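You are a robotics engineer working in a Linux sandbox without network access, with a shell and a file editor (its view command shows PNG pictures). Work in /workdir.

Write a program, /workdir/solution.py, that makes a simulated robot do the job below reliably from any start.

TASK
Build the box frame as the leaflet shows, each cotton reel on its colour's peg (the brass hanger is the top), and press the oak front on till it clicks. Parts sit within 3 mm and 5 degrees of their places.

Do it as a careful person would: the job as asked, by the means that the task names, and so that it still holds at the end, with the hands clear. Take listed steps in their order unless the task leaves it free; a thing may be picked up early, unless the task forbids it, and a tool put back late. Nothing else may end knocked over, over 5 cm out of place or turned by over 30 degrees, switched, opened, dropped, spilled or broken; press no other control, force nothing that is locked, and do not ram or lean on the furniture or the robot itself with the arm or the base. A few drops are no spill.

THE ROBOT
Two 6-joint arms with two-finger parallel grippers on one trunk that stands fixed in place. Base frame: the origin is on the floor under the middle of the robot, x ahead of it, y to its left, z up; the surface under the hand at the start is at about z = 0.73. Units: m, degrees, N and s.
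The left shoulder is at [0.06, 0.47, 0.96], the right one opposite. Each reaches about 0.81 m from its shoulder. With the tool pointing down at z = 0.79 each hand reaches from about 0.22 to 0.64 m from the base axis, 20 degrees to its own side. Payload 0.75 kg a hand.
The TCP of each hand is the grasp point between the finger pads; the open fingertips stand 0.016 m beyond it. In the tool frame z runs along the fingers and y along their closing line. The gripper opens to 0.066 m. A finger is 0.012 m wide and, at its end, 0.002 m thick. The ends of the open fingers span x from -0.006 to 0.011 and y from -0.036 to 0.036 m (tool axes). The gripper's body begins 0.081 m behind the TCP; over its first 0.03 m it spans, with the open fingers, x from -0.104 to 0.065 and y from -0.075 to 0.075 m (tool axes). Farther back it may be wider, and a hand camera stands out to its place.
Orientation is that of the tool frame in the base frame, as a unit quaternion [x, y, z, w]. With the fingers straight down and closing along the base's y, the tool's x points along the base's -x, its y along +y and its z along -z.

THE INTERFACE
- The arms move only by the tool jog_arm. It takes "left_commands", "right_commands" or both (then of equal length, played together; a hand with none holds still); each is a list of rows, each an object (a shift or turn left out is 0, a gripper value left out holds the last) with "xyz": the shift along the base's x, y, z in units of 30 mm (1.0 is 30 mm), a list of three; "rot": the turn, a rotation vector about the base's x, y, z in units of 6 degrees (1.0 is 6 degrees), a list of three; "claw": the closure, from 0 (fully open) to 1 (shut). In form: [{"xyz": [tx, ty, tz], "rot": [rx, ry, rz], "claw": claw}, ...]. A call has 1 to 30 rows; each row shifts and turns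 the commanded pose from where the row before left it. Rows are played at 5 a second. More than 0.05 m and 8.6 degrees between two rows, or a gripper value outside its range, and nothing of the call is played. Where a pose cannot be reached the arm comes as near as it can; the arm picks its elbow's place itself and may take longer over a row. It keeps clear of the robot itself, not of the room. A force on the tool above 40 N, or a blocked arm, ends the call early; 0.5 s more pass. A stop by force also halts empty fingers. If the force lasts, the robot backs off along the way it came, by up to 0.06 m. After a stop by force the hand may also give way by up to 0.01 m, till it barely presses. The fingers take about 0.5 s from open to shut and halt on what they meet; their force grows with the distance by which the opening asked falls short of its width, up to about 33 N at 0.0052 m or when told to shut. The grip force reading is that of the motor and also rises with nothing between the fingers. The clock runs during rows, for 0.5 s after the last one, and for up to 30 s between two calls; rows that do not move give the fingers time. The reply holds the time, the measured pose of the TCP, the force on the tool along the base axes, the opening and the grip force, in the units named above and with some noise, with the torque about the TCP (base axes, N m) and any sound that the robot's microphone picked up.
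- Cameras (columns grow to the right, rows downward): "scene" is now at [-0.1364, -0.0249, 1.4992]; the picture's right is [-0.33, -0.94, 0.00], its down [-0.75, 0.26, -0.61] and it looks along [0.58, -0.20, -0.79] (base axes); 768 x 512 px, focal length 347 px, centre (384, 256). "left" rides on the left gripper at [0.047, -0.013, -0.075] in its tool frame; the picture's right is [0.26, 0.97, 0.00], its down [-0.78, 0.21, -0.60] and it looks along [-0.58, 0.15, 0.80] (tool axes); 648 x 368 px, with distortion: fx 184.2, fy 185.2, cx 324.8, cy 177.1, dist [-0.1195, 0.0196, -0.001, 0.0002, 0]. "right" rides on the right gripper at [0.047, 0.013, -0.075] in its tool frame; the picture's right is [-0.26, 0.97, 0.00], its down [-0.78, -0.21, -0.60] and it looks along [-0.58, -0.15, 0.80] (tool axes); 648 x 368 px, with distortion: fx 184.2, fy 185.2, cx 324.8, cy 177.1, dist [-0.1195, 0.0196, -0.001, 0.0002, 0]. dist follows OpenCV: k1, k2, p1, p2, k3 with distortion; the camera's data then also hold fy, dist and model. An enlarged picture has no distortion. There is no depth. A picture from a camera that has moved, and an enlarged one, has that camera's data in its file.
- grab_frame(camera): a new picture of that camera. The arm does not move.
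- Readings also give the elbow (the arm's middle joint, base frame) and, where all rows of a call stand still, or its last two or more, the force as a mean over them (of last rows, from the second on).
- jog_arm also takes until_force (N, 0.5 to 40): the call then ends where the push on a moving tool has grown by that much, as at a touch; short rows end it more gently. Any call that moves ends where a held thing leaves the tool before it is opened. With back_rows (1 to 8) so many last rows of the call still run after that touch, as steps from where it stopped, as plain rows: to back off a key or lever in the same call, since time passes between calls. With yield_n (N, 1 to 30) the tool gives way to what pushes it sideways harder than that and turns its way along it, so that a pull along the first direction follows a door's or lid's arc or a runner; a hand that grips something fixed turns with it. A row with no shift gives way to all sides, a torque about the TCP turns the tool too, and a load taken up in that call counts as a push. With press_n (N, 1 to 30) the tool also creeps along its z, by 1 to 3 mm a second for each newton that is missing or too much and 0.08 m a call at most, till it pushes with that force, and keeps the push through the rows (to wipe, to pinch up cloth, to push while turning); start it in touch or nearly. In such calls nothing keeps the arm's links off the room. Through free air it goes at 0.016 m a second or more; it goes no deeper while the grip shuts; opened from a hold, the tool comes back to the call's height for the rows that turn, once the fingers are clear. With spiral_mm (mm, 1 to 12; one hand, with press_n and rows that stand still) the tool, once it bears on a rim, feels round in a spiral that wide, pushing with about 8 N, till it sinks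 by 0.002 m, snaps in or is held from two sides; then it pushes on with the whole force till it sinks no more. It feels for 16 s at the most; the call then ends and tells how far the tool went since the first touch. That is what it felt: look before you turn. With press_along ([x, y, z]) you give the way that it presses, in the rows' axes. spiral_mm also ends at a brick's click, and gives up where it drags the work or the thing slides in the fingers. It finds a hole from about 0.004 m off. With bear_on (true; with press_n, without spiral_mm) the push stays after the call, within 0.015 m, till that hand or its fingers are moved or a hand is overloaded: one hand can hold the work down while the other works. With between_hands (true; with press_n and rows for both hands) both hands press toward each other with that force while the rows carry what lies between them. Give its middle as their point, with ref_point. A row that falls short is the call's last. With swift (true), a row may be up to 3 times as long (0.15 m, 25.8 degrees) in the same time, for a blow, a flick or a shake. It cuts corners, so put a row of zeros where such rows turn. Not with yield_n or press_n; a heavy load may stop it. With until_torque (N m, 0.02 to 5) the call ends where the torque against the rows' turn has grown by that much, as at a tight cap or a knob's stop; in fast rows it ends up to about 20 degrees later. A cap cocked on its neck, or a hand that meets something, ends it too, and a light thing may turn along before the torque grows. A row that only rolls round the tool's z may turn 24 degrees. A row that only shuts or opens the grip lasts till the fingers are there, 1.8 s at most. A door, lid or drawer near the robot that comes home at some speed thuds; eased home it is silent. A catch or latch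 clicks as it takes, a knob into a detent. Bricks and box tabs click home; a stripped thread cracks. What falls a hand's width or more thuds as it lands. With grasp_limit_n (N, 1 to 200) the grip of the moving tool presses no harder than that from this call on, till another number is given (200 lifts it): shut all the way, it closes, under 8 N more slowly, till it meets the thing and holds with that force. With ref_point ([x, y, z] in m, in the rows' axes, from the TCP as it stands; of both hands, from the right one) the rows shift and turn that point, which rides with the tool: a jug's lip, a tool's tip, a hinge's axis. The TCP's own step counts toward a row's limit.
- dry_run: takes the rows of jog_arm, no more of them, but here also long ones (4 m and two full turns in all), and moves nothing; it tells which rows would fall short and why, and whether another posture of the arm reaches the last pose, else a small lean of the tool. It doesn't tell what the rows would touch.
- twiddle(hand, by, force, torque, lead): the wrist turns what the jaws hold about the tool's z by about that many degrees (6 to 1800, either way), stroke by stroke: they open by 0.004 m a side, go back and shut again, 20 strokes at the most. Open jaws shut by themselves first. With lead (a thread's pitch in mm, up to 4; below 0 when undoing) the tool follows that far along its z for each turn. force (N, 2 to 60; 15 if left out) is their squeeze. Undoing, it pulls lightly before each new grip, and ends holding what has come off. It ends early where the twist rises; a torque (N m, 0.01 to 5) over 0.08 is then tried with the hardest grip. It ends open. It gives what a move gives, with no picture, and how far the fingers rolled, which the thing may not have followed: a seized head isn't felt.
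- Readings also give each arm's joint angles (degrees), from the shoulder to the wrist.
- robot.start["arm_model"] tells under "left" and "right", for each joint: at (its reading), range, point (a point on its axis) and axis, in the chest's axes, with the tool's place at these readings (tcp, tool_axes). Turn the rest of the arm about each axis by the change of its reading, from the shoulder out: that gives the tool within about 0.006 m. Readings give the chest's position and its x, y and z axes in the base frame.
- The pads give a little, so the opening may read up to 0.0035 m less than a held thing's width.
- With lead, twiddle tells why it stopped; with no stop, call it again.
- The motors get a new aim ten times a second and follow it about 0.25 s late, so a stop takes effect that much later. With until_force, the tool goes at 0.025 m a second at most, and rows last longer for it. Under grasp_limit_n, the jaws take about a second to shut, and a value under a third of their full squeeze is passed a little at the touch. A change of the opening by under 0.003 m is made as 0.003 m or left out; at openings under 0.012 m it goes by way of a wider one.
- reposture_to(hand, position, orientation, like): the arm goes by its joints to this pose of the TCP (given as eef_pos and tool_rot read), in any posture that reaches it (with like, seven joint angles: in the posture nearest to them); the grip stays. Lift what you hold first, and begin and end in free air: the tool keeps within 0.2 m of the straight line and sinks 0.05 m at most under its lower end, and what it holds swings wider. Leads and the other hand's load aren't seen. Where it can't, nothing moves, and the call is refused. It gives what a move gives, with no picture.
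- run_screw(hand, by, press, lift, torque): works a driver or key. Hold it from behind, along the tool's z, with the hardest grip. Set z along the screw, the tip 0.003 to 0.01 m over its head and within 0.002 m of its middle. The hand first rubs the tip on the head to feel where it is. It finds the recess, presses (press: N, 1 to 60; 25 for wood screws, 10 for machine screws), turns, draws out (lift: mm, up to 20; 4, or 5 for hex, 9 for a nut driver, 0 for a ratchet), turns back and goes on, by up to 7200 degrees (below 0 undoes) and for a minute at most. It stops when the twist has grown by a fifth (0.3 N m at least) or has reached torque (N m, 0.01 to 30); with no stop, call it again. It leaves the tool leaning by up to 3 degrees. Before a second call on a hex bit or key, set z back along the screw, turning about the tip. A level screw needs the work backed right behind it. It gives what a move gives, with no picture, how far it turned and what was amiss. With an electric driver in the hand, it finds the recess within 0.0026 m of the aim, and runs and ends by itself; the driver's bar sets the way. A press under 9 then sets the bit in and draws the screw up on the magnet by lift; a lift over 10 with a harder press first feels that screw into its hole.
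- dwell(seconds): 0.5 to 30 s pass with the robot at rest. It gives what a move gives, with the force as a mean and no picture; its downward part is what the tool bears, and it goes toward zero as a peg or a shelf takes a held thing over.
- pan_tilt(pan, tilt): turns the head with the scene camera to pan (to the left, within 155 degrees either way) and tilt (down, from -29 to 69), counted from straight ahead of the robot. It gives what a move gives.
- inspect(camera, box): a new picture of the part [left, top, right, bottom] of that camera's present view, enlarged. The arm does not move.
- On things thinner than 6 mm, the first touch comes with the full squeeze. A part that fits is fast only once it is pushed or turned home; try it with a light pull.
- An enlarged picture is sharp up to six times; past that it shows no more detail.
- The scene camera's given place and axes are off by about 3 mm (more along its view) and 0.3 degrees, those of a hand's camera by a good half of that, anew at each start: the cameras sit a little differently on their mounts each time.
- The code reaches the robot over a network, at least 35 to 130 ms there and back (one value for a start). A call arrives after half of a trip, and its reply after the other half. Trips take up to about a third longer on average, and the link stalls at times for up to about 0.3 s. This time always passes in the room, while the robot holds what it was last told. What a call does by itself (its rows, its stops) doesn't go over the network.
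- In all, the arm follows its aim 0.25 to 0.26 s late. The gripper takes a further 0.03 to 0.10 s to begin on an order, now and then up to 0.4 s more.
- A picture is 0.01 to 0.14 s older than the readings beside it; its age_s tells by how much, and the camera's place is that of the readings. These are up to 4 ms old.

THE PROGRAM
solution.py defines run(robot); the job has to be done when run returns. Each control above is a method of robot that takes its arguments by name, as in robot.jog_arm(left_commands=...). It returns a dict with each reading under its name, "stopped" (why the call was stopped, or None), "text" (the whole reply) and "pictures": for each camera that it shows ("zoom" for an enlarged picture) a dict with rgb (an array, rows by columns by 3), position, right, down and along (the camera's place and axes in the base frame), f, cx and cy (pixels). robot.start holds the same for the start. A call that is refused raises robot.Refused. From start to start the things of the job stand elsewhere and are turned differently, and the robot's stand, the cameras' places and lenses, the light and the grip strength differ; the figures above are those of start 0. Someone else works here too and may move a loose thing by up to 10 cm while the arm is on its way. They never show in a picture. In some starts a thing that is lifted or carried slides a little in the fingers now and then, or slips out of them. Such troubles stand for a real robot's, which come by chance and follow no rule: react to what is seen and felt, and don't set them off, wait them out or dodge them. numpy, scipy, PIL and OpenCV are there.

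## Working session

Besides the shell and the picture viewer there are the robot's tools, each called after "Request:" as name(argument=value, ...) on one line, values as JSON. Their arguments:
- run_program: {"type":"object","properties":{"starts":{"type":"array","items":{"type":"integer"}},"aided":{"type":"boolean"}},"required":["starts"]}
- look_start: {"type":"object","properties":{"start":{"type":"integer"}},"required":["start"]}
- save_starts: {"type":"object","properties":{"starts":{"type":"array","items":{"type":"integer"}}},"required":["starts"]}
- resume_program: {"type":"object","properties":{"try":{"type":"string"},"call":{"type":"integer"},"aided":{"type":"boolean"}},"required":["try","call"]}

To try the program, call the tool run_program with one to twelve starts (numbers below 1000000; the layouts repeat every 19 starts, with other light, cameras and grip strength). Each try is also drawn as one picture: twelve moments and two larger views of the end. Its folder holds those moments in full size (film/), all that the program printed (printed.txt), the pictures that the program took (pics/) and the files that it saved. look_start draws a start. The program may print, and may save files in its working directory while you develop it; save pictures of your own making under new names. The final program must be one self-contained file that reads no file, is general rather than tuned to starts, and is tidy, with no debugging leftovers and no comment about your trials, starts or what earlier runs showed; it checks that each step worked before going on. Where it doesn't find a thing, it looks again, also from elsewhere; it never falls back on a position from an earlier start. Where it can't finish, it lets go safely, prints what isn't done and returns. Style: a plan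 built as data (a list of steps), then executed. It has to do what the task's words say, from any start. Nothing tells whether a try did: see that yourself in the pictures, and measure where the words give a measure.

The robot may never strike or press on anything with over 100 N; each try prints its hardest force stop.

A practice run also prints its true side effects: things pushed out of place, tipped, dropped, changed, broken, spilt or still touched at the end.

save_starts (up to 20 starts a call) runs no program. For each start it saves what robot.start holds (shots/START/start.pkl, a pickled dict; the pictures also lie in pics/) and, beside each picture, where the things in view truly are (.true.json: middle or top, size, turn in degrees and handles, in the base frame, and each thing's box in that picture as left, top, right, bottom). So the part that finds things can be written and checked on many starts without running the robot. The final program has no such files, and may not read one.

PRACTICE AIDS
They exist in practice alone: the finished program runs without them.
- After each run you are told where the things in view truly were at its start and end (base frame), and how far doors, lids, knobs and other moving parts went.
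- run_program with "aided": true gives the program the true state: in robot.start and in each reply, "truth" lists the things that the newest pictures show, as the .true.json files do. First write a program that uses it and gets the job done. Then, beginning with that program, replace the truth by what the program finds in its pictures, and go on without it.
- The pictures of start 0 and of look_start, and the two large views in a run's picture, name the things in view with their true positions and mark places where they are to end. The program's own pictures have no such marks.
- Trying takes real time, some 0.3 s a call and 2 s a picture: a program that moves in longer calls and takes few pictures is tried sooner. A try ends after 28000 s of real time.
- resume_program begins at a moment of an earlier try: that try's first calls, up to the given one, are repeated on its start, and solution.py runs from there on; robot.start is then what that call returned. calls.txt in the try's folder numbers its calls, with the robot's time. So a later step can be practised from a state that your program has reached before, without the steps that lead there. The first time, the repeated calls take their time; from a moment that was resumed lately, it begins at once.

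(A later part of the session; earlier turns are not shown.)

```bash
cd /workdir && cat dev/d_vision.py dev/e_finder.py dev/f_belief.py
```

```text
# ---------------------------------------------------------------- pictures, and fitting bodies to their edges

def camera_pose(picture):
    u, _, vt = np.linalg.svd(np.column_stack([picture["right"], picture["down"], picture["along"]]))
    T = shift(*picture["position"])
    T[:3, :3] = u @ vt
    return T


class View:
    """A picture with the pose that its camera is believed to have."""

    def __init__(self, picture, camera):
        self.camera, self.T = camera, camera.T
        self.rgb = cv2.GaussianBlur(np.asarray(picture["rgb"], np.float32), (0, 0), 0.6)
        self.size = np.array(self.rgb.shape[1::-1])
        self.focal = np.array([picture["f"], picture.get("fy", picture["f"])])
        self.centre = np.array([picture["cx"], picture["cy"]]) - 0.5
        self.lens = np.array(picture.get("dist", np.zeros(5)), float)

    @property
    def eye(self):
        return self.T[:3, 3]

    def distort(self, xy):
        k1, k2, p1, p2, k3 = self.lens
        x, y = xy[..., 0], xy[..., 1]
        r = x * x + y * y
        return np.stack([x * k + 2 * p1 * x * y + p2 * (r + 2 * x * x),
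                         y * k + p1 * (r + 2 * y * y) + 2 * p2 * x * y], -1)

    def project(self, points):
        p = apply(inv(self.T), points)
        return self.distort(p[..., :2] / np.maximum(p[..., 2:], 1e-3)) * self.focal + self.centre

    def rays(self, pixels):
        seen = xy = (np.asarray(pixels) - self.centre) / self.focal
        for _ in range(25 if self.lens.any() else 0):
            xy = xy + 0.8 * (seen - self.distort(xy))
        return unit(np.concatenate([xy, np.ones_like(xy[..., :1])], -1)) @ self.T[:3, :3].T

    def on_plane(self, pixels, z):
        rays = self.rays(pixels)
        return self.eye + rays * (z - self.eye[2]) / rays[..., 2:]

    def shows(self, pixels, margin=3):
        return ((pixels > margin) & (pixels < self.size - 1 - margin)).all(-1)

    def sample(self, pixels):
        return cv2.remap(self.rgb, np.float32(np.clip(pixels, -9, 9999)), None, cv2.INTER_CUBIC,
                         borderMode=cv2.BORDER_REPLICATE)


# Brightness counts for less than hue, since shadows change it.
WEIGH_COLOUR = np.array([[1 / 3, 1 / 3, 1 / 3], [1.1, 0, -1.1], [0.9, -1.8, 0.9]]).T


class Edges:
    """The edge points of a body that a view should show, and how well the picture answers beside each."""
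    PITCH = 0.5

    def __init__(self, view, body, T, others, reach, most=900):
        points, R = apply(T, body.points), T[:3, :3]
        facing = np.einsum("nkj,nj->nk", body.normals, unit(view.eye - points) @ R) > 0.0
        sharp = (body.normals[:, 0] * body.normals[:, 1]).sum(1) < 0.85
        ids = np.flatnonzero(facing.any(1) & (sharp | ~facing.all(1)) & view.shows(view.project(points), 4))
        ids = ids[::1 + len(ids) // (4 * most)]
        points = points[ids]
        at = view.project(points)
        along = view.project(points + 1e-5 * body.tangents[ids] @ R.T) - at
        span = norm(along) * 1e5 * body.lengths[ids]
        across = unit(along)[:, ::-1] * [1, -1]
        beside = [view.rays(at + offset * across) for offset in (0.3, -0.3, 1.5, -1.5, 6, -6)]
        depth, colour, owner = cast(view.eye, np.vstack([unit(points - view.eye), *beside]), [(body, T), *others])
        depth, owner, colour = depth.reshape(7, -1), owner.reshape(7, -1), (colour @ WEIGH_COLOUR).reshape(7, -1, 3)
        distance = norm(points - view.eye)
        close, wide, widest = colour[1::2] - colour[2::2]
        hidden = (depth[0] < distance - 0.3 * MM) | ((owner > 0) & (depth < distance - 2 * MM))[:5].any(0)
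        strength = (wide * wide).sum(1)
        keep = np.flatnonzero(~hidden & (norm(close) > 0.2) & (norm(wide) > 0.2) & (span > 0.7)
                              & ((close * wide).sum(1) > 0.45 * strength) & (np.abs((widest * wide).sum(1)) < 1.7 * strength)
                              & ((widest * wide).sum(1) > -0.3 * strength))
        keep = keep[np.unique(np.linspace(0, len(keep) - 1, min(most, len(keep))).astype(int))]
        self.ids, self.points, self.at, self.across = ids[keep], points[keep], at[keep], across[keep]
        self.contrast = wide[keep]
        self.weight = np.clip(span[keep] / 4, 0, 1) * np.clip(norm(self.contrast) / 0.6, 0, 1)
        self.reach, self.view = reach, view
        moves = np.stack([((view.project(self.points + 1e-5 * e) - self.at) * self.across).sum(1) * 1e5
                          for e in np.eye(3)], 1)
        self.slopes = np.hstack([moves, np.cross(self.points - T[:3, 3], moves)])
        self.answer = self.read_profiles() if len(keep) else np.zeros((0, 4 * reach + 1))

    def read_profiles(self):
        """The change of colour across each edge, as a share of the expected one, at offsets within reach."""
        offsets = np.arange(-self.reach - 1, self.reach + 1.01, self.PITCH)
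        line = self.at[:, None] + offsets[:, None] * self.across[:, None]
        beside = (self.across[:, ::-1] * [-1, 1])[:, None]
        rgb = sum(self.view.sample(line + k * beside) for k in (-1, 0, 1)) / 3
        self.colours = rgb
        change = (rgb[:, 4:] - rgb[:, :-4]) / (gaussian_filter1d(rgb, 12, axis=1)[:, 2:-2] + 6) @ WEIGH_COLOUR
        ahead = np.einsum("nsc,nc->ns", change, unit(self.contrast))
        aside = np.sqrt(np.maximum((change ** 2).sum(2) - ahead ** 2, 0))
        return (ahead - 0.3 * aside) / (0.6 * np.clip(norm(self.contrast), 0.3, 1.5))[:, None]

    def nearest(self, window):
        """For each point the offset of the best edge near it, and how strong that is (0: none)."""
        r = self.answer
        offsets = (np.arange(1, r.shape[1] - 1) * self.PITCH) - self.reach
        peak = (r[:, 1:-1] >= r[:, :-2]) & (r[:, 1:-1] > r[:, 2:]) & (r[:, 1:-1] > 0.2) & (np.abs(offsets) <= window)
        merit = np.where(peak, np.minimum(r[:, 1:-1], 1.2) * np.exp(-(offsets / window) ** 2), 0)
        rows, k = np.arange(len(r)), merit.argmax(1)
        a, b, c = r[rows, k], r[rows, k + 1], r[rows, k + 2]
        fine = np.clip(0.5 * (a - c) / np.minimum(a - 2 * b + c, -1e-6), -0.5, 0.5)
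        return offsets[k] + fine * self.PITCH, np.where(merit[rows, k] > 0, np.clip(b / 0.6, 0, 1), 0)

    def search(self, freedom, rng):
        """The likeliest step, in units of the columns of freedom, by a narrowing random search."""
        pick = rng.permutation(len(self.at))[:300]
        slopes, weight, answer = self.slopes[pick] @ freedom, self.weight[pick], np.clip(self.answer[pick], 0, 0.7)
        answer[:, [0, -1]] = 0
        count = freedom.shape[1]
        stiffness = slopes.T @ slopes / len(pick)
        steps = np.vstack([np.zeros(count), rng.normal(size=(900, count))])
        for blur in np.geomspace(max(self.reach / 7, 1), 0.7, 6):
            soft = gaussian_filter1d(maximum_filter1d(answer, 1 + 2 * int(blur), axis=1), blur / self.PITCH, axis=1)
            jitter = np.linalg.cholesky(np.linalg.inv(stiffness / (0.7 * blur) ** 2 + 5 * np.eye(count)))
            for _ in range(2):
                k = np.clip(np.rint((steps @ slopes.T + self.reach) / self.PITCH), 0, soft.shape[1] - 1).astype(int)
                merit = soft[np.arange(len(pick)), k] @ weight / weight.sum() - 0.003 * (steps ** 2).sum(1)
                best = steps[np.argsort(-merit)[:25]]
                steps = np.vstack([best, np.repeat(best, 12, 0) + rng.normal(size=(300, count)) @ jitter.T])
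        return best[0]


SLACK, FAIR_MATCH = 0.45 * MM, 0.42


class Fit:
    """A body's pose in a view, sought near a guess. The columns of freedom are the guess's likely errors."""

    def __init__(self, view, body, guess, freedom, others=()):
        self.T, self.spread = guess, freedom @ freedom.T
        self.match = self.count = self.expected = 0.0
        rng = np.random.default_rng(0)
        step = np.zeros(freedom.shape[1])
        edges = Edges(view, body, guess, others, 4, 300)
        if len(edges.at) < 8:
            return
        reach = int(np.clip(2.5 * np.percentile(norm(edges.slopes @ freedom), 80), 4, 70))
        for share in (1, 0.3) if reach > 15 else (1,):
            edges = Edges(view, body, self.T, others, max(4, int(reach * share)), 300)
            if len(edges.at) < 8:
                return
            step += share * edges.search(share * freedom, rng)
            self.T = nudged(guess, freedom @ step)
        slack = np.clip(SLACK * np.median(norm(edges.slopes[:, :3])), 1.2, 2.5)
        for window in (2.5 * slack, 1.7 * slack):
            self.edges = edges = Edges(view, body, self.T, others, int(window + 2))
            if len(edges.at) < 8:
                return
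            offset, strength = edges.nearest(window)
            slopes, more = edges.slopes @ freedom, np.zeros_like(step)
            for scale in window * np.array([0.5, 0.35, 0.25, 0.2, 0.2]):
                weight = edges.weight * strength / (1 + ((offset - slopes @ more) / scale) ** 2)
                stiffness = slopes.T @ (slopes * weight[:, None]) + np.eye(len(step))
                more = np.linalg.solve(stiffness, slopes.T @ (weight * offset) - step)
            step += more
            self.T = nudged(guess, freedom @ step)
        self.miss = offset - slopes @ more
        self.good = (strength > 0) & (np.abs(self.miss) < slack)
        self.count, self.expected = edges.weight @ self.good, edges.weight.sum()
        bearings = np.arange(12) * 15 * DEG
        facing = edges.weight[:, None] * (edges.across @ [np.cos(bearings), np.sin(bearings)]) ** 4
        overall = self.count / self.expected
        self.match = (overall + ((self.good @ facing + 6 * overall) / (facing.sum(0) + 6)).min()) / 2
        self.spread = freedom @ np.linalg.inv(stiffness) @ freedom.T

    def passes(self, least=FAIR_MATCH):
        return self.match > least and self.count > 12


def loose(shifts, turns, T=None):
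    """Freedom for a Fit: errors along and about the base's axes or those of T, in mm and degrees."""
    R = np.eye(3) if T is None else T[:3, :3]
    return np.kron(np.eye(2), R) * np.r_[np.ones(3) * shifts * MM, np.ones(3) * turns * DEG]


# ---------------------------------------------------------------- finding bodies on the table by their colours

CHART_WIDTH = 0.36
CHART_MIDDLES = (-0.48, -0.12, 0.24)


def tints(log_colours):
    """Colours as points whose distance tells how unlike they are, whatever the shade."""
    return np.log(np.exp(log_colours) + 25) @ (WEIGH_COLOUR * [2.2, 3.4, 3.4])


class Chart(View):
    """A view of the table around a point, its colours balanced on the table top."""

    def __init__(self, picture, camera, middle):
        super().__init__(picture, camera)
        self.middle = middle
        at = self.project(self.middle + grid(0.2, 0.3, 0.01))
        shown = self.shows(at)
        seen = np.log(np.maximum(self.sample(at[shown | (shown.sum() < 30)][None])[0], 1))
        plain = np.median(seen, 0)
        for _ in range(4):
            plain = np.median(seen[np.argsort(norm((seen - plain) @ WEIGH_COLOUR))[:len(seen) // 3]], 0)
        self.tints = np.float32(tints(np.log(np.maximum(self.rgb, 1)) - plain + np.log(COLOURS["table"])))

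    def swatch(self, body, T, others=(), most=120):
        """Points on and around the body, the tints expected there, and their weights."""
        at = self.project(apply(T, body.corners))
        low, size = at.min(0), np.ptp(at, axis=0)
        pitch = np.sqrt(size.prod()) / 40
        u, v = (np.arange(a - 7 * pitch, a + b + 7 * pitch, pitch) for a, b in zip(low, size))
        rays = self.rays(np.stack(np.meshgrid(u, v), -1).reshape(-1, 2))
        depth, colour, owner = cast(self.eye, rays, [(body, T)] + list(others))
        near = cv2.dilate(np.uint8(owner == 0).reshape(len(v), -1), np.ones((9, 9))).ravel() > 0
        depth = np.where(owner < 0, (TABLE - self.eye[2]) / rays[:, 2], depth)
        rng = np.random.default_rng(0)
        inside = rng.permutation(np.flatnonzero(owner == 0))[:most * 2 // 3]
        around = rng.permutation(np.flatnonzero(near & (owner != 0)))[:most // 3]
        ids = np.r_[inside, around]
        weight = np.repeat([0.7 / max(len(inside), 1), 0.3 / max(len(around), 1)], [len(inside), len(around)])
        return self.eye + rays[ids] * depth[ids, None], np.float32(tints(colour[ids])), np.float32(weight)

    def likeness(self, swatch, offsets=np.zeros((1, 3))):
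        """How well (1 at best) the swatch suits the picture when it is shifted by each offset."""
        points, expected, weight = swatch
        if not len(points):
            return np.zeros(len(offsets))
        p = np.float32(apply(inv(self.T), points))[None] + np.float32(offsets @ self.T[:3, :3])[:, None]
        at = p[..., :2] / p[..., 2:] * np.float32(self.focal) + np.float32(self.centre)
        seen = cv2.remap(self.tints, at, None, cv2.INTER_NEAREST).transpose(0, 2, 1)
        overall = 0.4 * norm(seen @ weight - weight @ expected) ** 2 + 1e-3
        seen, expected = seen - (seen @ weight)[..., None], (expected - weight @ expected).T
        return 2 * ((seen * expected) @ weight).sum(1) / (((seen ** 2 + expected ** 2) @ weight).sum(1) + overall)

    def bears(self, swatch, material):
        """Whether the picture has a material's colour where the swatch has it."""
        points, expected, _ = swatch
        own = norm((expected - tints(np.log(COLOURS[material]))) * [0.6, 1, 1]) < 0.55
        if not own.any():
            return False
        seen = cv2.remap(self.tints, np.float32(self.project(points[own]))[None], None, cv2.INTER_LINEAR)[0]
        rivals = tints(np.log([COLOURS[name] for name in (material, "table", *REEL_COLOURS)]))
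        unlike = norm((rivals[0] + np.median(seen - expected[own], 0) - rivals) * [0.7, 1, 1])
        return unlike[0] < min(2.2, unlike.min() + 0.3)

    def candidates(self, body, rests, others, count):
        """The likeliest (likeness, pose) in the chart; rests are the ways that the body may lie at the origin."""
        offsets = grid(0.3, CHART_WIDTH / 4, np.clip(norm(body.high - body.low) / 40, 3 * MM, 12 * MM))
        found = []
        for side in (-1, 1):
            poses = [shift(self.middle[0], self.middle[1] + side * CHART_WIDTH / 4) @ rest for rest in rests]
            scores = np.array([self.likeness(self.swatch(body, T), offsets) for T in poses])
            for other, T in others:
                inside = apply(inv(T), poses[0][:3, 3] + offsets)[:, :2]
                scores[:, ((inside > other.low[:2]) & (inside < other.high[:2])).all(1)] = -1
            for _ in range(count):
                k, g = np.unravel_index(scores.argmax(), scores.shape)
                found.append((scores[k, g], shift(*offsets[g]) @ poses[k]))
                scores[:, norm(offsets - offsets[g]) < 0.02] = -1
        return found

    def evidence(self, material, others):
        """Maps at half size: how much more a pixel looks like a material than like what is known there; its depth."""
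        u, v = np.meshgrid(*(np.arange(0.5, n - 1, 2) for n in self.size))
        depth, known, _ = cast(self.eye, self.rays(np.dstack([u, v]).reshape(-1, 2)), others)
        seen = cv2.resize(self.tints, u.shape[::-1], interpolation=cv2.INTER_AREA).reshape(-1, 3)

        def odds(colour):
            return np.log(0.05 + sum(np.exp(-2 * abs(shade) - 3 * norm(seen - tints(colour - shade)) ** 2)
                                     for shade in (-0.25, 0, 0.25, 0.5, 0.75)))

        own = np.log(COLOURS[material])
        gain = np.maximum(odds(own), odds(own - 0.4)) - odds(known)
        return np.float32(gain.reshape(u.shape)), np.float32(depth.reshape(u.shape))


def tumbled(kind, charts, others, count):
    """Poses, turned any way, in which a thing would account for spots of its colour in all the charts at once."""
    rng, solid = np.random.default_rng(0), kind.hull.solids[0]
    ways = rng.uniform(solid.low, solid.high, (60, 3))
    outward = ways @ solid.planes[:, :3].T / -solid.planes[:, 3]
    points, faces = ways / outward.max(1)[:, None], solid.planes[outward.argmax(1)]
    maps = [chart.evidence(kind.mark, others) for chart in charts]

    def score(guesses, blur):
        R = Rotation.from_euler("xyz", guesses[:, 3:]).inv().as_matrix()
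        spots, normals, scores = guesses[:, None, :3] + points @ R, faces[:, :3] / -faces[:, 3:] @ R, []
        for chart, (gain, depth) in zip(charts, maps):
            at = np.float32(np.clip(chart.project(spots) / 2 - 0.25, -9, 9999))
            shown = norm(chart.eye - spots) < cv2.remap(depth, at, None, cv2.INTER_NEAREST) + 2 * MM
            area = np.maximum((normals * unit(chart.eye - spots)).sum(2), 0) * shown * (spots[..., 2] > TABLE - MM)
            scores.append((area * cv2.remap(cv2.GaussianBlur(gain, (0, 0), blur), at, None, cv2.INTER_LINEAR)).sum(1))
        return np.sum(scores, 0) - 0.7 * np.max(scores, 0)

    guesses = []
    for chart, (gain, _) in zip(charts, maps):
        chance = np.maximum(cv2.GaussianBlur(gain, (0, 0), 3), 0.01).astype(float) ** 2
        v, u = np.unravel_index(rng.choice(gain.size, 200000, p=chance.ravel() / chance.sum()), gain.shape)
        middles = chart.on_plane(2 * np.column_stack([u, v]), TABLE + rng.uniform(0.003, 0.075, (len(u), 1)))
        middles = np.vstack([chart.middle, middles[np.abs(middles - chart.middle).max(1) < 0.22][:6000]])
        turns = rng.normal(size=middles.shape) * [0.3, 0.15, 9] + rng.integers(4, size=middles.shape) * [np.pi / 2, 0, 0]
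        guesses += list(np.hstack([middles, turns]))
    guesses = np.array(guesses)
    guesses = guesses[np.argsort(-score(guesses, 3))]
    cells = np.rint(guesses[:, [0, 1, 3]] / [0.03, 0.03, np.pi / 2])
    guesses = guesses[np.sort(np.unique(cells, axis=0, return_index=True)[1])[:120]]
    jitter = np.r_[5 * MM * np.ones(3), np.minimum(0.015 / (solid.high - solid.low)[[2, 0, 0]], 0.4)]
    for share in np.geomspace(1, 0.15, 30):
        tries = guesses[:, None] + share * jitter * rng.normal(size=(len(guesses), 20, 6)) * np.linspace(0, 1, 20)[:, None]
        guesses = tries[np.arange(len(tries)), score(tries.reshape(-1, 6), 0.5 + 2 * share).reshape(-1, 20).argmax(1)]
    found = []
    for guess in guesses[np.argsort(-score(guesses, 1))]:
        if all(norm(guess[:3] - T[:3, 3]) > 12 * MM for T in found):
            found.append(pose(guess[:3], Rotation.from_euler("xyz", guess[3:]).as_rotvec()))
    return found[:count]


def grid(half_x, half_y, pitch):
    x, y = np.meshgrid(np.arange(-half_x, half_x + 1e-6, pitch), np.arange(-half_y, half_y + 1e-6, pitch))
    return np.column_stack([x.ravel(), y.ravel(), np.zeros(x.size)])


# ---------------------------------------------------------------- what is believed about poses, and how surely

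class Belief:
    """One Kalman filter over the errors of all poses and joint readings."""

    def __init__(self):
        self.spread, self.members = np.zeros((0, 0)), []

    def enrol(self, member, freedom):
        first = len(self.spread)
        self.spread = block_diag(self.spread, freedom @ freedom.T)
        self.members.append(member)
        return slice(first, len(self.spread))

    def snapshot(self):
        """A function that brings back the belief as it is now."""
        spread, states = self.spread.copy(), [dict(vars(member)) for member in self.members]

        def restore():
            self.spread = spread.copy()
            for member, state in zip(self.members, states):
                vars(member).update(state)
        return restore

    def learn(self, slopes, step, before, after):
        """Take in that slopes @ errors was found to be step, its spread narrowing from before to after."""
        gain = np.linalg.solve(before, slopes @ self.spread).T
        self.spread -= gain @ (before - after) @ gain.T
        self.spread = (self.spread + self.spread.T) / 2
        for member in self.members:
            member.correct(gain[member.slot] @ step)

    def recast(self, slot, rows, freedom):
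        """The errors in a slot become rows @ errors, plus fresh ones."""
        self.spread[slot] = rows @ self.spread
        self.spread[:, slot] = self.spread @ rows.T
        self.spread[slot, slot] += freedom @ freedom.T

    def fade(self, slot, keep, freedom):
        """The errors in a slot shrink to these shares, and fresh ones are added."""
        self.recast(slot, np.eye(len(self.spread))[slot] * np.reshape(keep, (-1, 1)), freedom)


def lever(origin, point):
    """Turns a step about origin into the same motion as a step about point."""
    M = np.eye(6)
    M[:3, 3:] = np.cross(np.eye(3), point - origin).T
    return M


class Frame:
    """An uncertain pose, in the room or on a carrier; its errors are counted along its own axes."""

    def __init__(self, belief, local, freedom, carrier=None):
        self.belief, self.local, self.carrier = belief, local, carrier
        self.slot = belief.enrol(self, freedom)

    @property
    def T(self):
        return self.carrier.T @ self.local if self.carrier else self.local

    def slopes(self, point):
        """How each error in the belief moves this frame, as a step about a point."""
        T = self.T
        slopes = self.carrier.slopes(point) if self.carrier else np.zeros((6, len(self.belief.spread)))
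        slopes[:, self.slot] = lever(T[:3, 3], point) @ np.kron(np.eye(2), T[:3, :3])
        return slopes

    def correct(self, step):
        self.local = self.local @ pose(step[:3], step[3:])

    def blur(self, freedom):
        self.belief.fade(self.slot, 1, freedom)

    def put(self, local, freedom, carrier=None):
        self.local, self.carrier = local, carrier
        self.belief.fade(self.slot, 0, freedom)

    def pass_to(self, carrier):
        """It stays where it is, and from now on moves with another carrier."""
        T = self.T
        rows = self.slopes(T[:3, 3]) - (carrier.slopes(T[:3, 3]) if carrier else 0)
        self.belief.recast(self.slot, np.kron(np.eye(2), T[:3, :3].T) @ rows, loose(0, 0))
        self.local, self.carrier = (inv(carrier.T) @ T if carrier else T), carrier
```

```bash
cd /workdir && cat dev/g_robot.py dev/h_kinds.py dev/i_bench.py
```

```text
# ---------------------------------------------------------------- cameras and arms

class Camera(Frame):
    def __init__(self, robot, belief, name, picture, local, freedom, carrier=None):
        super().__init__(belief, local, freedom, carrier)
        self.robot, self.name, self.whole = robot, name, View(picture, self)

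    def enlarge(self, box):
        return self.robot.inspect(camera=self.name, box=[int(round(v)) for v in box])["pictures"]["zoom"]

    def enlarge_at(self, point, width):
        """A picture that shows so many metres around a point."""
        self.whole.T = self.T
        size = self.whole.size
        half = size / 2 * np.clip(width * self.whole.focal[0] / apply(inv(self.T), point)[2] / size[0], 1 / 6, 0.9)
        middle = np.clip(self.whole.project(point), half, size - half)
        return self.enlarge([*(middle - half), *(middle + half)])


HAND_VIEW = (224, 10, 424, 240)
JOINT_ERROR = np.array([0.7, 1.0, 1.0, 2.2, 2.0, 2.5]) * DEG
JOINT_PLAY = np.array([0.11, 0.18, 0.25, 0.25, 0.25, 0.25]) * DEG
RUN_UP = np.array([0.3, 0.9, 0.8, 0.6, 0.8, 0.6]) * DEG
FULL_OPENING, EMPTY = 66 * MM, 1.5 * MM


def lead(q, lean):
    """How far the aims must be ahead of the joints against sag and friction; lean is the way each joint last went."""
    reach = UPPER_ARM * np.sin(q[1] + ELBOW_BEND) + FOREARM * np.sin(q[1] + q[2])
    return (lean * [0.1, 0.4 + 1.7 * reach, 0.42, 0.05, 0.18, 0.08] - np.array([0, 3.5 * reach - 0.8, 0.3, 0, 0, 0])) * DEG


class Arm:
    """One arm. Its true joint angles are the read ones plus a lasting error and a changing play."""

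    def __init__(self, robot, belief, side, on_reply):
        self.robot, self.belief, self.side, self.on_reply = robot, belief, side, on_reply
        self.errors = np.zeros((2, 6))
        self.slot = belief.enrol(self, np.diag(np.r_[JOINT_ERROR, JOINT_PLAY]))
        self.q, self.lean = read_joints(side, robot.start), np.zeros(6)
        self.aim, self.seen_at = self.q + lead(self.q, self.lean), self.q
        self.read(robot.start)
        picture = robot.start["pictures"][side]
        self.camera = Camera(robot, belief, side, picture, inv(self.T) @ camera_pose(picture), loose(1.8, 0.25), self)

    @property
    def posture(self):
        return self.q + self.errors.sum(0)

    @property
    def T(self):
        return forward(self.side, self.posture)

    def slopes(self, point):
        slopes = np.zeros((6, len(self.belief.spread)))
        slopes[:, self.slot] = np.tile(lever(self.T[:3, 3], point) @ jacobian(self.side, self.posture), 2)
        return slopes

    def correct(self, step):
        self.errors = self.errors + step.reshape(2, 6)

    def read(self, reply):
        self.q, self.width = read_joints(self.side, reply), reply[self.side + "_gripper_width"]
        self.push = reply[self.side + "_force"][2]

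    def drift(self):
        """The farther the arm has gone since the last picture, the less is known of its play."""
        way, self.seen_at = self.q - self.seen_at, self.q
        keep = np.exp(-np.abs(way) / (15 * DEG) - norm(way) / (60 * DEG) - min(0.05, norm(way) / (10 * DEG)))
        self.errors[1] *= keep
        self.belief.fade(self.slot, np.r_[np.ones(6), keep], np.diag(np.r_[np.zeros(6), JOINT_PLAY * np.sqrt(1 - keep ** 2)]))

    def bodies(self, posture=None, width=None):
        frames = joint_frames(self.side, self.posture if posture is None else posture)
        hand = hand_body(round((self.width if width is None else width) / MM))
        return [(hand, frames[-1]), (LINK, frames[2]), (LINK, frames[1])]

    def suits(self, posture, spare):
        q = posture - self.errors[0]
        return ((q > JOINT_LOW + spare).all() and (q < JOINT_HIGH - spare * np.array([1, 0.4, 1, 1, 1, 1])).all()
                and q[2] > 26 * DEG + spare and q[4] > 9 * DEG + spare and abs(q[3]) < 126 * DEG - spare)

    def posture_for(self, T, spare=6 * DEG):
        """The true joint angles that put the tool at T with some room left to move, or None."""
        posture = inverse(self.side, T)
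        return posture if posture is not None and self.suits(posture, spare) else None

    def reach(self, T):
        posture = self.posture_for(T, -2 * DEG)
        if posture is None:
            raise Trouble(f"the {self.side} hand cannot reach that far")
        return posture

    def send(self, aims, opening=None, **options):
        """Play joint aims as rows of jog_arm."""
        path = [self.aim]
        for aim in aims:
            step = step_between(forward(self.side, path[-1]), forward(self.side, aim))
            path += list(np.linspace(path[-1], aim, 2 + int(max(norm(step[:3]) / 0.047, norm(step[3:]) / (8 * DEG))))[1:])
        for first in range(0, len(path) - 1, 30):
            poses = [forward(self.side, q) for q in path[first:first + 31]]
            steps = [step_between(a, b) for a, b in zip(poses, poses[1:])]
            rows = [{"xyz": (s[:3] / 0.03).tolist(), "rot": (s[3:] / (6 * DEG)).tolist()} for s in steps]
            if opening is not None:
                rows[0]["claw"] = float(np.clip(1 - opening / FULL_OPENING, 0, 1))
            reply = self.robot.jog_arm(**{self.side + "_commands": rows}, **options)
            self.aim = path[first + len(rows)]
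            self.on_reply(reply)
            if reply["stopped"]:
                self.aim, self.lean = self.q, np.array([0, 0.6, 0.6, 0, 0, 0])
                raise Trouble(f"the {self.side} arm was stopped: {reply['stopped']}")

    def advance(self, moves, opening=None):
        """Make joint moves, one a row."""
        aims, q = [self.aim], self.q
        for move in moves:
            lean = self.lean + np.minimum(np.abs(6 * move / RUN_UP), 1) ** 2 * (np.sign(move) - self.lean)
            aims.append(aims[-1] + move + lead(q + move, lean) - lead(q, self.lean))
            q, self.lean = q + move, lean
        self.send(aims[1:] + aims[-1:], opening)

    def follow(self, postures, pace=0.025, opening=None):
        """Go through postures, by at most pace metres a row."""
        moves, here = [], self.posture
        for posture in postures:
            speed = np.max([np.abs(jacobian(self.side, q) @ (posture - here)) for q in (here, posture)], 0)
            count = int(np.ceil(max(norm(speed[:3]), 0.22 * norm(speed[3:]), 0.2 * np.abs(posture - here).max(), 1e-9)
                                / pace))
            moves += [(posture - here) / count] * count
            here = posture
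        self.advance(moves, opening)

    def slide(self, goal, pace=0.012):
        """Go straight to a pose nearby."""
        self.follow([self.reach(T) for T in between(self.T, goal, pitch=pace)[1:]], pace)

    def is_at(self, goal, within):
        miss = step_between(self.T, goal)
        return max(norm(miss[:2]), abs(miss[2]) / 4, 0.03 * norm(miss[3:5]), 0.11 * abs(miss[5])) < within

    def run_up(self, posture):
        """A posture just above another one, from where every joint goes on the way that it goes in a descent."""
        sink = np.linalg.solve(jacobian(self.side, posture), [0, 0, -8 * MM, 0, 0, 0])
        return posture - np.copysign(np.maximum(np.abs(sink), RUN_UP), sink + 0.05 * RUN_UP)

    def settle(self, goal, within=0.5 * MM):
        """Come to a pose nearby with the same run-up each time, so that friction leaves the same error."""
        for count, share in enumerate((1, 0.9, 0.7, 0.6, 0.6, 0.6)):
            if self.is_at(goal, within * (1 + 0.15 * count)):
                return
            end = self.posture + share * (self.reach(goal) - self.posture)
            start = self.run_up(end)
            self.follow([start, *np.linspace(start, end, 4)], 0.014)

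    def grip(self, opening, **options):
        self.send([self.aim] * 3, opening, **options)


# ---------------------------------------------------------------- kinds of things, and ways to hold them

Grasp = namedtuple("Grasp", "tool width cost")       # tool: the tool's pose in the thing's frame

# mark: the material that it is known by; rests: the ways that it stands on the table; twins: turns that leave it
# the same; makeshifts: other ways to set it down; pattern: what to seek, if that is not the body
Kind = namedtuple("Kind", "body hull mark rests twins grasps makeshifts pattern", defaults=([np.eye(4)], [], [], None))
FINGERTIP = np.array([2.9, 0, 16]) * MM


def grasp(point, heading, lean, width, cost, beyond=0):
    """From above, with the fingertips at a point or so far beyond it (mm), leaning about the closing line (degrees)."""
    tool = pose(np.array(point) * MM, (0, 0, heading * DEG)) @ turn(y=np.pi - lean * DEG)
    return Grasp(tool @ shift(*beyond * MM * UP - FINGERTIP), width * MM, cost + (lean / 35) ** 2)


def rolled(grasps, *angles):
    return [g._replace(tool=turn(x=angle * DEG) @ g.tool) for angle in angles for g in grasps]


def headings(step, stop=360, start=0, z=0.0):
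    return [pose((0, 0, z), (0, 0, angle * DEG)) for angle in range(start, stop, step)]


def tipped(height, angle):
    """The pose of a thing's centre at this height (mm) over the table."""
    return pose((0, 0, TABLE + height * MM), (angle * DEG, 0, 0))


def outline(body):
    return Body([(block(*np.column_stack([body.low, body.high]).ravel()), "table")], 10 * MM)


def reel_kind(colour):
    """A reel is held by its sides, a lying one also by its ends. Set down on its edge, it rights itself."""
    sides = [grasp((0, 0, 2), heading, lean, 25, 0, 5) for heading in range(0, 360, 15) for lean in range(-88, 89, 8)]
    ends = rolled([grasp((x, 0, 0), 0, 0, 28, 3 + abs(x) / 3, 3) for x in (-7, 0, 7)], 90, -90)
    ends = [g._replace(tool=heading @ g.tool) for g in ends for heading in headings(15)]
    hull = Body(millimetres([(lathe([(13, -14), (13, 14)], count=10), colour)]), 15 * MM)
    twins = [heading @ turn(x=flip) for flip in (0, np.pi) for heading in headings(15)]
    return Kind(Body(reel_shape(colour)), hull, colour, [tipped(14, 0)], twins, rolled(sides, 0, 180) + ends,
                [tipped(18, 25), tipped(13, 90)])


def strip_kind(shape):
    """A standing strip is held by its faces, a lying one by its edges."""
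    body = Body(shape)
    end, half, top = body.high / MM
    ways = [(x, heading, lean) for x in np.arange(-6, 7) * 15 if abs(x) < end - 11 and abs(x) != 30
            for heading in (0, 180) for lean in range(-50, 51, 10)]
    faces = [grasp((x, 0, top - depth), heading, lean, 2 * half, (x / 55) ** 2 + (18 - depth) / 8)
             for x, heading, lean in ways for depth in (12, 18)]
    edges = [grasp((x, 0, abs(lean) / 11 - half + z), heading, lean, 2 * top, (x / 45) ** 2 + z / 2)
             for x, heading, lean in ways if abs(x) < end - 18 and abs(lean) < 45 for z in (1, -3)]
    return Kind(body, outline(body), shape[0][1], headings(5, 180, z=TABLE + top * MM), headings(180),
                rolled(faces, 0, 180) + rolled(edges, 90, -90), [tipped(half, 90)])


def plain_kind(shape, mark, rests):
    body = Body(shape)
    return Kind(body, outline(body), mark, rests)


def rim_grasps(half_x, half_y, z, width):
    """Across the middle of each side of a frame."""
    return [grasp((x * half_x, y * half_y, z), heading + 90 * x, lean, width, 2 * (lean / 20) ** 2)
            for x, y in ((0, -1), (0, 1), (-1, 0), (1, 0)) for heading in (0, 180) for lean in range(-40, 41, 10)]


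SLANTS = [heading @ turn(x=tilt * DEG) for tilt, step in ((0, 360), (45, 60), (70, 45), (90, 40))
          for heading in headings(step)]
LONG_LINING, SHORT_LINING = strip_kind(lining_shape(103, 32.5)), strip_kind(lining_shape(79.5, 27.5))
LONG_DIVIDER, SHORT_DIVIDER = strip_kind(long_divider_shape()), strip_kind(short_divider_shape())
STRIPS = (LONG_LINING, SHORT_LINING, LONG_DIVIDER, SHORT_DIVIDER)
FRONT = plain_kind(front_shape(), "oak", headings(8, 180, z=TABLE))._replace(
    twins=headings(180), grasps=rim_grasps(110, 95, 46.5, 24),
    hull=Body(millimetres([(points, "oak") for points in [block(-98, 98, -83, 83, 44, 46)]
                           + moulding(122, 107, [(0, 0), (0, 54), (-24, 54), (-24, 0)])]), 10 * MM))
BACK = plain_kind(back_shape(), "brass", headings(8, z=TABLE))._replace(
    hull=blocks_body("board", (-122, 122, -107, 107, 0, 10), (-108, 108, -93, 93, 10, 20), (-20, 20, 107, 136, 0, 4),
                     *[(x - 3, x + 3, y - 3, y + 3, 20, 38) for x, y in PEGS]))
RACK = plain_kind(rack_shape(), "rack", headings(6, z=TABLE))._replace(
    hull=blocks_body("rack", (-65, 65, -142, 141, 0, 6), (-61, -49, -142, 141, 6, 15.5), (49, 61, -142, 141, 6, 15.5)))
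LEAFLET = Kind(Body(leaflet_shape()[:1], 8 * MM),
               Body(millimetres([([(x, y, z) for x, z in ((0, 0), (150, 260), (190, 0)) for y in (-210, 210)], "paper")]), 9),
               "paper", headings(5, 46, -45, TABLE), pattern=Body(leaflet_shape(), 9))


# ---------------------------------------------------------------- the workbench: finding and following things

class Thing(Frame):
    def __init__(self, belief, name, kind):
        super().__init__(belief, np.eye(4), loose(0, 0))
        self.name, self.kind, self.is_reel = name, kind, kind.mark in REEL_COLOURS
        self.placed = self.known = self.watched = False

    def put(self, local, freedom, carrier=None):
        super().put(local, freedom, carrier)
        self.placed = self.known = True


@lru_cache(32)
def joined(*pieces):
    """One body from several, each given as (body, flattened pose). Each strip shades the felt or the rack more."""
    whole = Body([part for body, T in pieces for part in moved(body.parts, np.reshape(T, (4, 4)))])
    strips = len(pieces) - 1
    for solid in whole.solids:
        solid.colour -= {"felt": 0.1 * strips, "rack": 0.045 * (strips - len(RACK_SLOTS))}.get(solid.material, 0)
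    return whole


def flat(shifts, spin, T):
    """The freedom (mm, degrees) of a thing at T to slide and spin on the table, along its own axes."""
    return loose((shifts, shifts, 0.2), (0.05, 0.05, spin), inv(T))


class Bench:
    """The robot and all that it knows of the things in front of it."""

    def __init__(self, robot):
        self.robot, self.belief, self.reply = robot, Belief(), robot.start
        self.arms = self.left, self.right = [Arm(robot, self.belief, side, self.take_in) for side in SHOULDER]
        self.fingers = {arm: Frame(self.belief, np.eye(4), loose(0.3, 0.4), arm) for arm in self.arms}
        self.things, self.head, self.clicked = [], None, False
        self.brink = np.inf    # the table is known to reach this near to the robot
        self.back, self.rack = self.add("back", BACK), self.add("rack", RACK)
        self.leaflet, self.wall = self.add("leaflet", LEAFLET), self.add("wall", Kind(WALL, WALL, "wall", []))

    def add(self, name, kind):
        self.things.append(Thing(self.belief, name, kind))
        return self.things[-1]

    def take_in(self, reply):
        self.reply = reply
        self.clicked |= any(sound in str(reply.get("heard")) for sound in ("snap", "click"))
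        for arm in self.arms:
            arm.read(reply)

    def other(self, arm):
        return self.left if arm is self.right else self.right

    def named(self, name):
        return next((thing for thing in self.things if thing.name == name), None)

    def load(self, carrier):
        return [thing for thing in self.things if thing.known and thing.carrier is carrier]

    def aim_head(self, pan=-8, tilt=49):
        self.take_in(self.robot.pan_tilt(pan=pan, tilt=tilt))
        picture = self.robot.grab_frame(camera="scene")["pictures"]["scene"]
        self.head = Camera(self.robot, self.belief, "scene", picture, camera_pose(picture), loose((3, 3, 5), 0.3))

    def riders(self, thing):
        """The strips that stand in a thing; they are matched as one body with it."""
        return [t for t in self.load(thing) if len(t.kind.twins) == 2]

    def figure(self, thing):
        if thing not in (self.back, self.rack):
            return thing.kind.body
        pieces = [(thing.kind.body, np.eye(4))] + [(t.kind.body, t.local) for t in self.riders(thing)]
        return joined(*[(body, tuple(T.round(4).ravel())) for body, T in pieces])

    def scenery(self, *but):
        """All that may hide a thing or show behind it."""
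        things = [t for t in self.things if t.known and t not in but]
        whole = [t for t in things if not set(self.riders(t)) & set(but)]
        skipped = [rider for thing in [*but, *whole] for rider in self.riders(thing)]
        things = [(self.figure(t) if t in whole else t.kind.body, t.T) for t in things if t not in skipped]
        return things + self.left.bodies() + self.right.bodies() + [(TRUNK, np.eye(4))]

    def grip_axes(self, thing):
        """Turns a step of a held thing about the finger pads, in the tool's axes, into a step in its own frame."""
        return np.kron(np.eye(2), thing.local[:3, :3].T) @ lever(FINGERTIP - 6 * MM * UP, thing.local[:3, 3])

    def doubt(self, thing):
        """How a thing may have shifted unnoticed."""
        if thing.carrier in self.arms:
            return self.grip_axes(thing) @ loose((3, 0.3, 3), (3, 4, 0.3))
        rest = thing.kind.rests[0]
        if thing.carrier is self.rack or abs(thing.T[2, 3] - rest[2, 3]) < 2 * MM:
            return flat(4, 2, thing.T)
        return loose((2, 2, 4), 0.4 / norm(thing.kind.body.high - thing.kind.body.low), inv(thing.T))

    def match(self, view, frame, body, others, least):
        """Fit a body near its believed pose, and learn from that if it matches at least so well."""
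        view.T, T = view.camera.T, frame.T
        slopes = frame.slopes(T[:3, 3]) - view.camera.slopes(T[:3, 3])
        floor = loose(0.12 + 0.25 * norm(T[:3, 3] - view.eye), 0.08)
        before = slopes @ self.belief.spread @ slopes.T + floor @ floor.T
        fit = Fit(view, body, T, np.linalg.cholesky(before), others)
        if fit.passes(least):
            self.belief.learn(slopes, step_between(T, fit.T), before, fit.spread)
        return fit

    def reading(self, thing, views, lead):
        """Fit a thing in each of the views, beginning with one of them; returns the fits and the belief after them."""
        fits = {}
        for view in sorted(views, key=lambda view: view is not lead):
            least = max([FAIR_MATCH] + [0.65 * fit.match for fit in fits.values() if fit.passes()])
            fits[view] = self.match(view, thing, self.figure(thing), self.scenery(thing), least)
        return [fits[view] for view in views], self.belief.snapshot()

    def observe(self, thing, *views):
        """Learn from views of a thing; tells whether it was seen (None: it is hidden).

        Unless it matches well where it should be, it is also sought farther off, beginning with each view in turn.
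        """
        doubt, undo, best, weights = self.doubt(thing), self.belief.snapshot(), (-1, [], None), None
        scopes = (1, 3) if thing.carrier in self.arms and views[1:] else (1,)
        for scope, lead in [(0, views[0]), *itertools.product(scopes, views)]:
            if best[0] < 0.9 - 0.1 * scope:
                undo()
                thing.blur(scope * doubt)
                fits, adopt = self.reading(thing, views, lead)
                weights = weights or [np.clip(fit.expected, 1, 60) for fit in fits]
                score = np.average([fit.match for fit in fits], weights=weights) - 0.07 * scope
                best = max(best, (score, fits, adopt), key=lambda item: item[0])
        _, fits, adopt = best
        adopt()
        if any(fit.passes() for fit in fits):
            return True
        return False if any(fit.expected > 20 and fit.match < 0.35 for fit in fits) else None

    def observe_fingers(self, arm, view):
        hand = hand_body(round(arm.width / MM))
        others = [(Body(hand.parts[2:], 9), arm.T)] + [item for item in self.scenery() if item[0] is not hand]
        self.match(view, self.fingers[arm], Body(finger_shape(arm.width), MM), others, 0.6)

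    def chart(self, camera, x, y, width=0.85):
        middle = np.array([x, y, TABLE])
        for arm in self.arms:
            arm.drift()
        return Chart(camera.enlarge_at(middle, width), camera, middle)

    def find_wall(self, chart):
        """The wall on the right ends where the table's hue begins."""
        x, y = np.meshgrid(np.arange(0.3, 0.6, 0.01), np.arange(-0.85, -0.55, 0.002))
        at = chart.project(np.dstack([x, y, np.full_like(x, TABLE)]))
        hue = np.median(cv2.remap(chart.tints, np.float32(at), None, cv2.INTER_LINEAR)[..., 1:], 1)
        edge = y[np.argmax(norm(hue - tints(np.log(COLOURS["table"]))[1:]) < norm(hue - np.median(hue[:40], 0))), 0]
        self.wall.put(shift(0, edge, TABLE), loose(0, 0))

    def taken(self, thing):
        """The places on the table where other things stand."""
        return [(t.kind.hull, t.T) for t in self.load(None) if t is not thing]

    def find(self, thing, charts, hints=()):
        """Seek a thing all over the table, and at the poses given as hints."""
        body, others = self.figure(thing), self.scenery(thing)
        pattern = thing.kind.pattern or body
        taken = self.taken(thing)
        rough = [(score, T, chart) for chart in charts for score, T in chart.candidates(pattern, thing.kind.rests, taken, 3)]
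        for T in hints:
            chart = min(charts, key=lambda chart: norm(chart.middle - T[:3, 3]))
            rough.append((chart.likeness(chart.swatch(pattern, T, others, 600))[0], T, chart))
        rough.sort(key=lambda item: -item[0])
        size, best = norm(body.high - body.low), (0, None)
        freedom = loose((30 * size + 2, 30 * size + 2, 0), (0, 0, 4 if len(thing.kind.rests) > 1 else 0))
        for (_, T, chart), flip in itertools.product(rough[:5], headings(180 if thing is self.back else 360)):
            fit = Fit(chart, body, T @ flip, freedom, others)
            swatch = chart.swatch(pattern, fit.T, others, 1500)
            if fit.count > 10 and chart.bears(swatch, thing.kind.mark):
                merit = fit.match * chart.likeness(swatch)[0]
                best = max(best, (merit, fit.T, chart), key=lambda item: item[0])
        if best[0] > (0.1 if thing is self.leaflet else 0.25):
            thing.put(best[1], flat(8, 1.5, best[1]))
            self.observe(thing, best[2])

    def find_fallen(self, thing, charts, hints):
        """Seek a small part, however it lies, in charts of the same place from several cameras."""
        for landmark in (self.back, self.rack):
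            self.observe(landmark, *charts)
        kind, body, others, undo = thing.kind, thing.kind.body, self.scenery(thing), self.belief.snapshot()
        freedom = loose(3, np.minimum(0.4 / (body.high - body.low)[[2, 0, 0]], 10))

        def likeliest(poses):
            return sorted(poses, key=lambda T: sum(c.likeness(c.swatch(body, T, others, 600))[0] for c in charts))[-2:]

        def variants(T):
            return [shift(*T[:3, 3]) @ slant for slant in SLANTS] if thing.is_reel else [T, T @ turn(x=np.pi)]

        def trial(T, lead):
            undo()
            thing.put(T, freedom)
            fits, adopt = self.reading(thing, charts, lead)
            score = np.average([fit.match for fit in fits], weights=[np.clip(fit.expected, 12, 60) for fit in fits])
            coloured = any(fit.passes() and chart.bears(chart.swatch(body, thing.T, others, 600), kind.mark)
                           for fit, chart in zip(fits, charts))
            sunk = (apply(thing.T, body.corners)[:, 2].min() < TABLE - 5 * MM
                    or clearance(thing.T[None, :3, 3], [(RACK.hull, self.rack.T)]) < 0)
            return score * (1 if coloured and not sunk else 0.5) + 0.03 * thing.T[2, 2], thing.T, adopt

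        groups = [hints, [shift(z=-drop) @ thing.T for drop in np.arange(0, thing.T[2, 3] - TABLE, 6 * MM)],
                  [T for _, T in charts[0].candidates(body, kind.rests, self.taken(thing), 2)],
                  *map(variants, tumbled(kind, charts, others, 6))]
        trials = [trial(T, charts[0]) for group in groups for T in likeliest(group)]
        for count in (3, 1):
            best = sorted(trials, key=lambda item: -item[0])[:count]
            trials += [trial(T, lead) for _, T, _ in best for lead in charts]
            trials += [trial(T, charts[0]) for T in likeliest(variants(best[0][1]))]
        score, _, adopt = max(trials, key=lambda item: item[0])
        (adopt if score > 0.55 else undo)()
```

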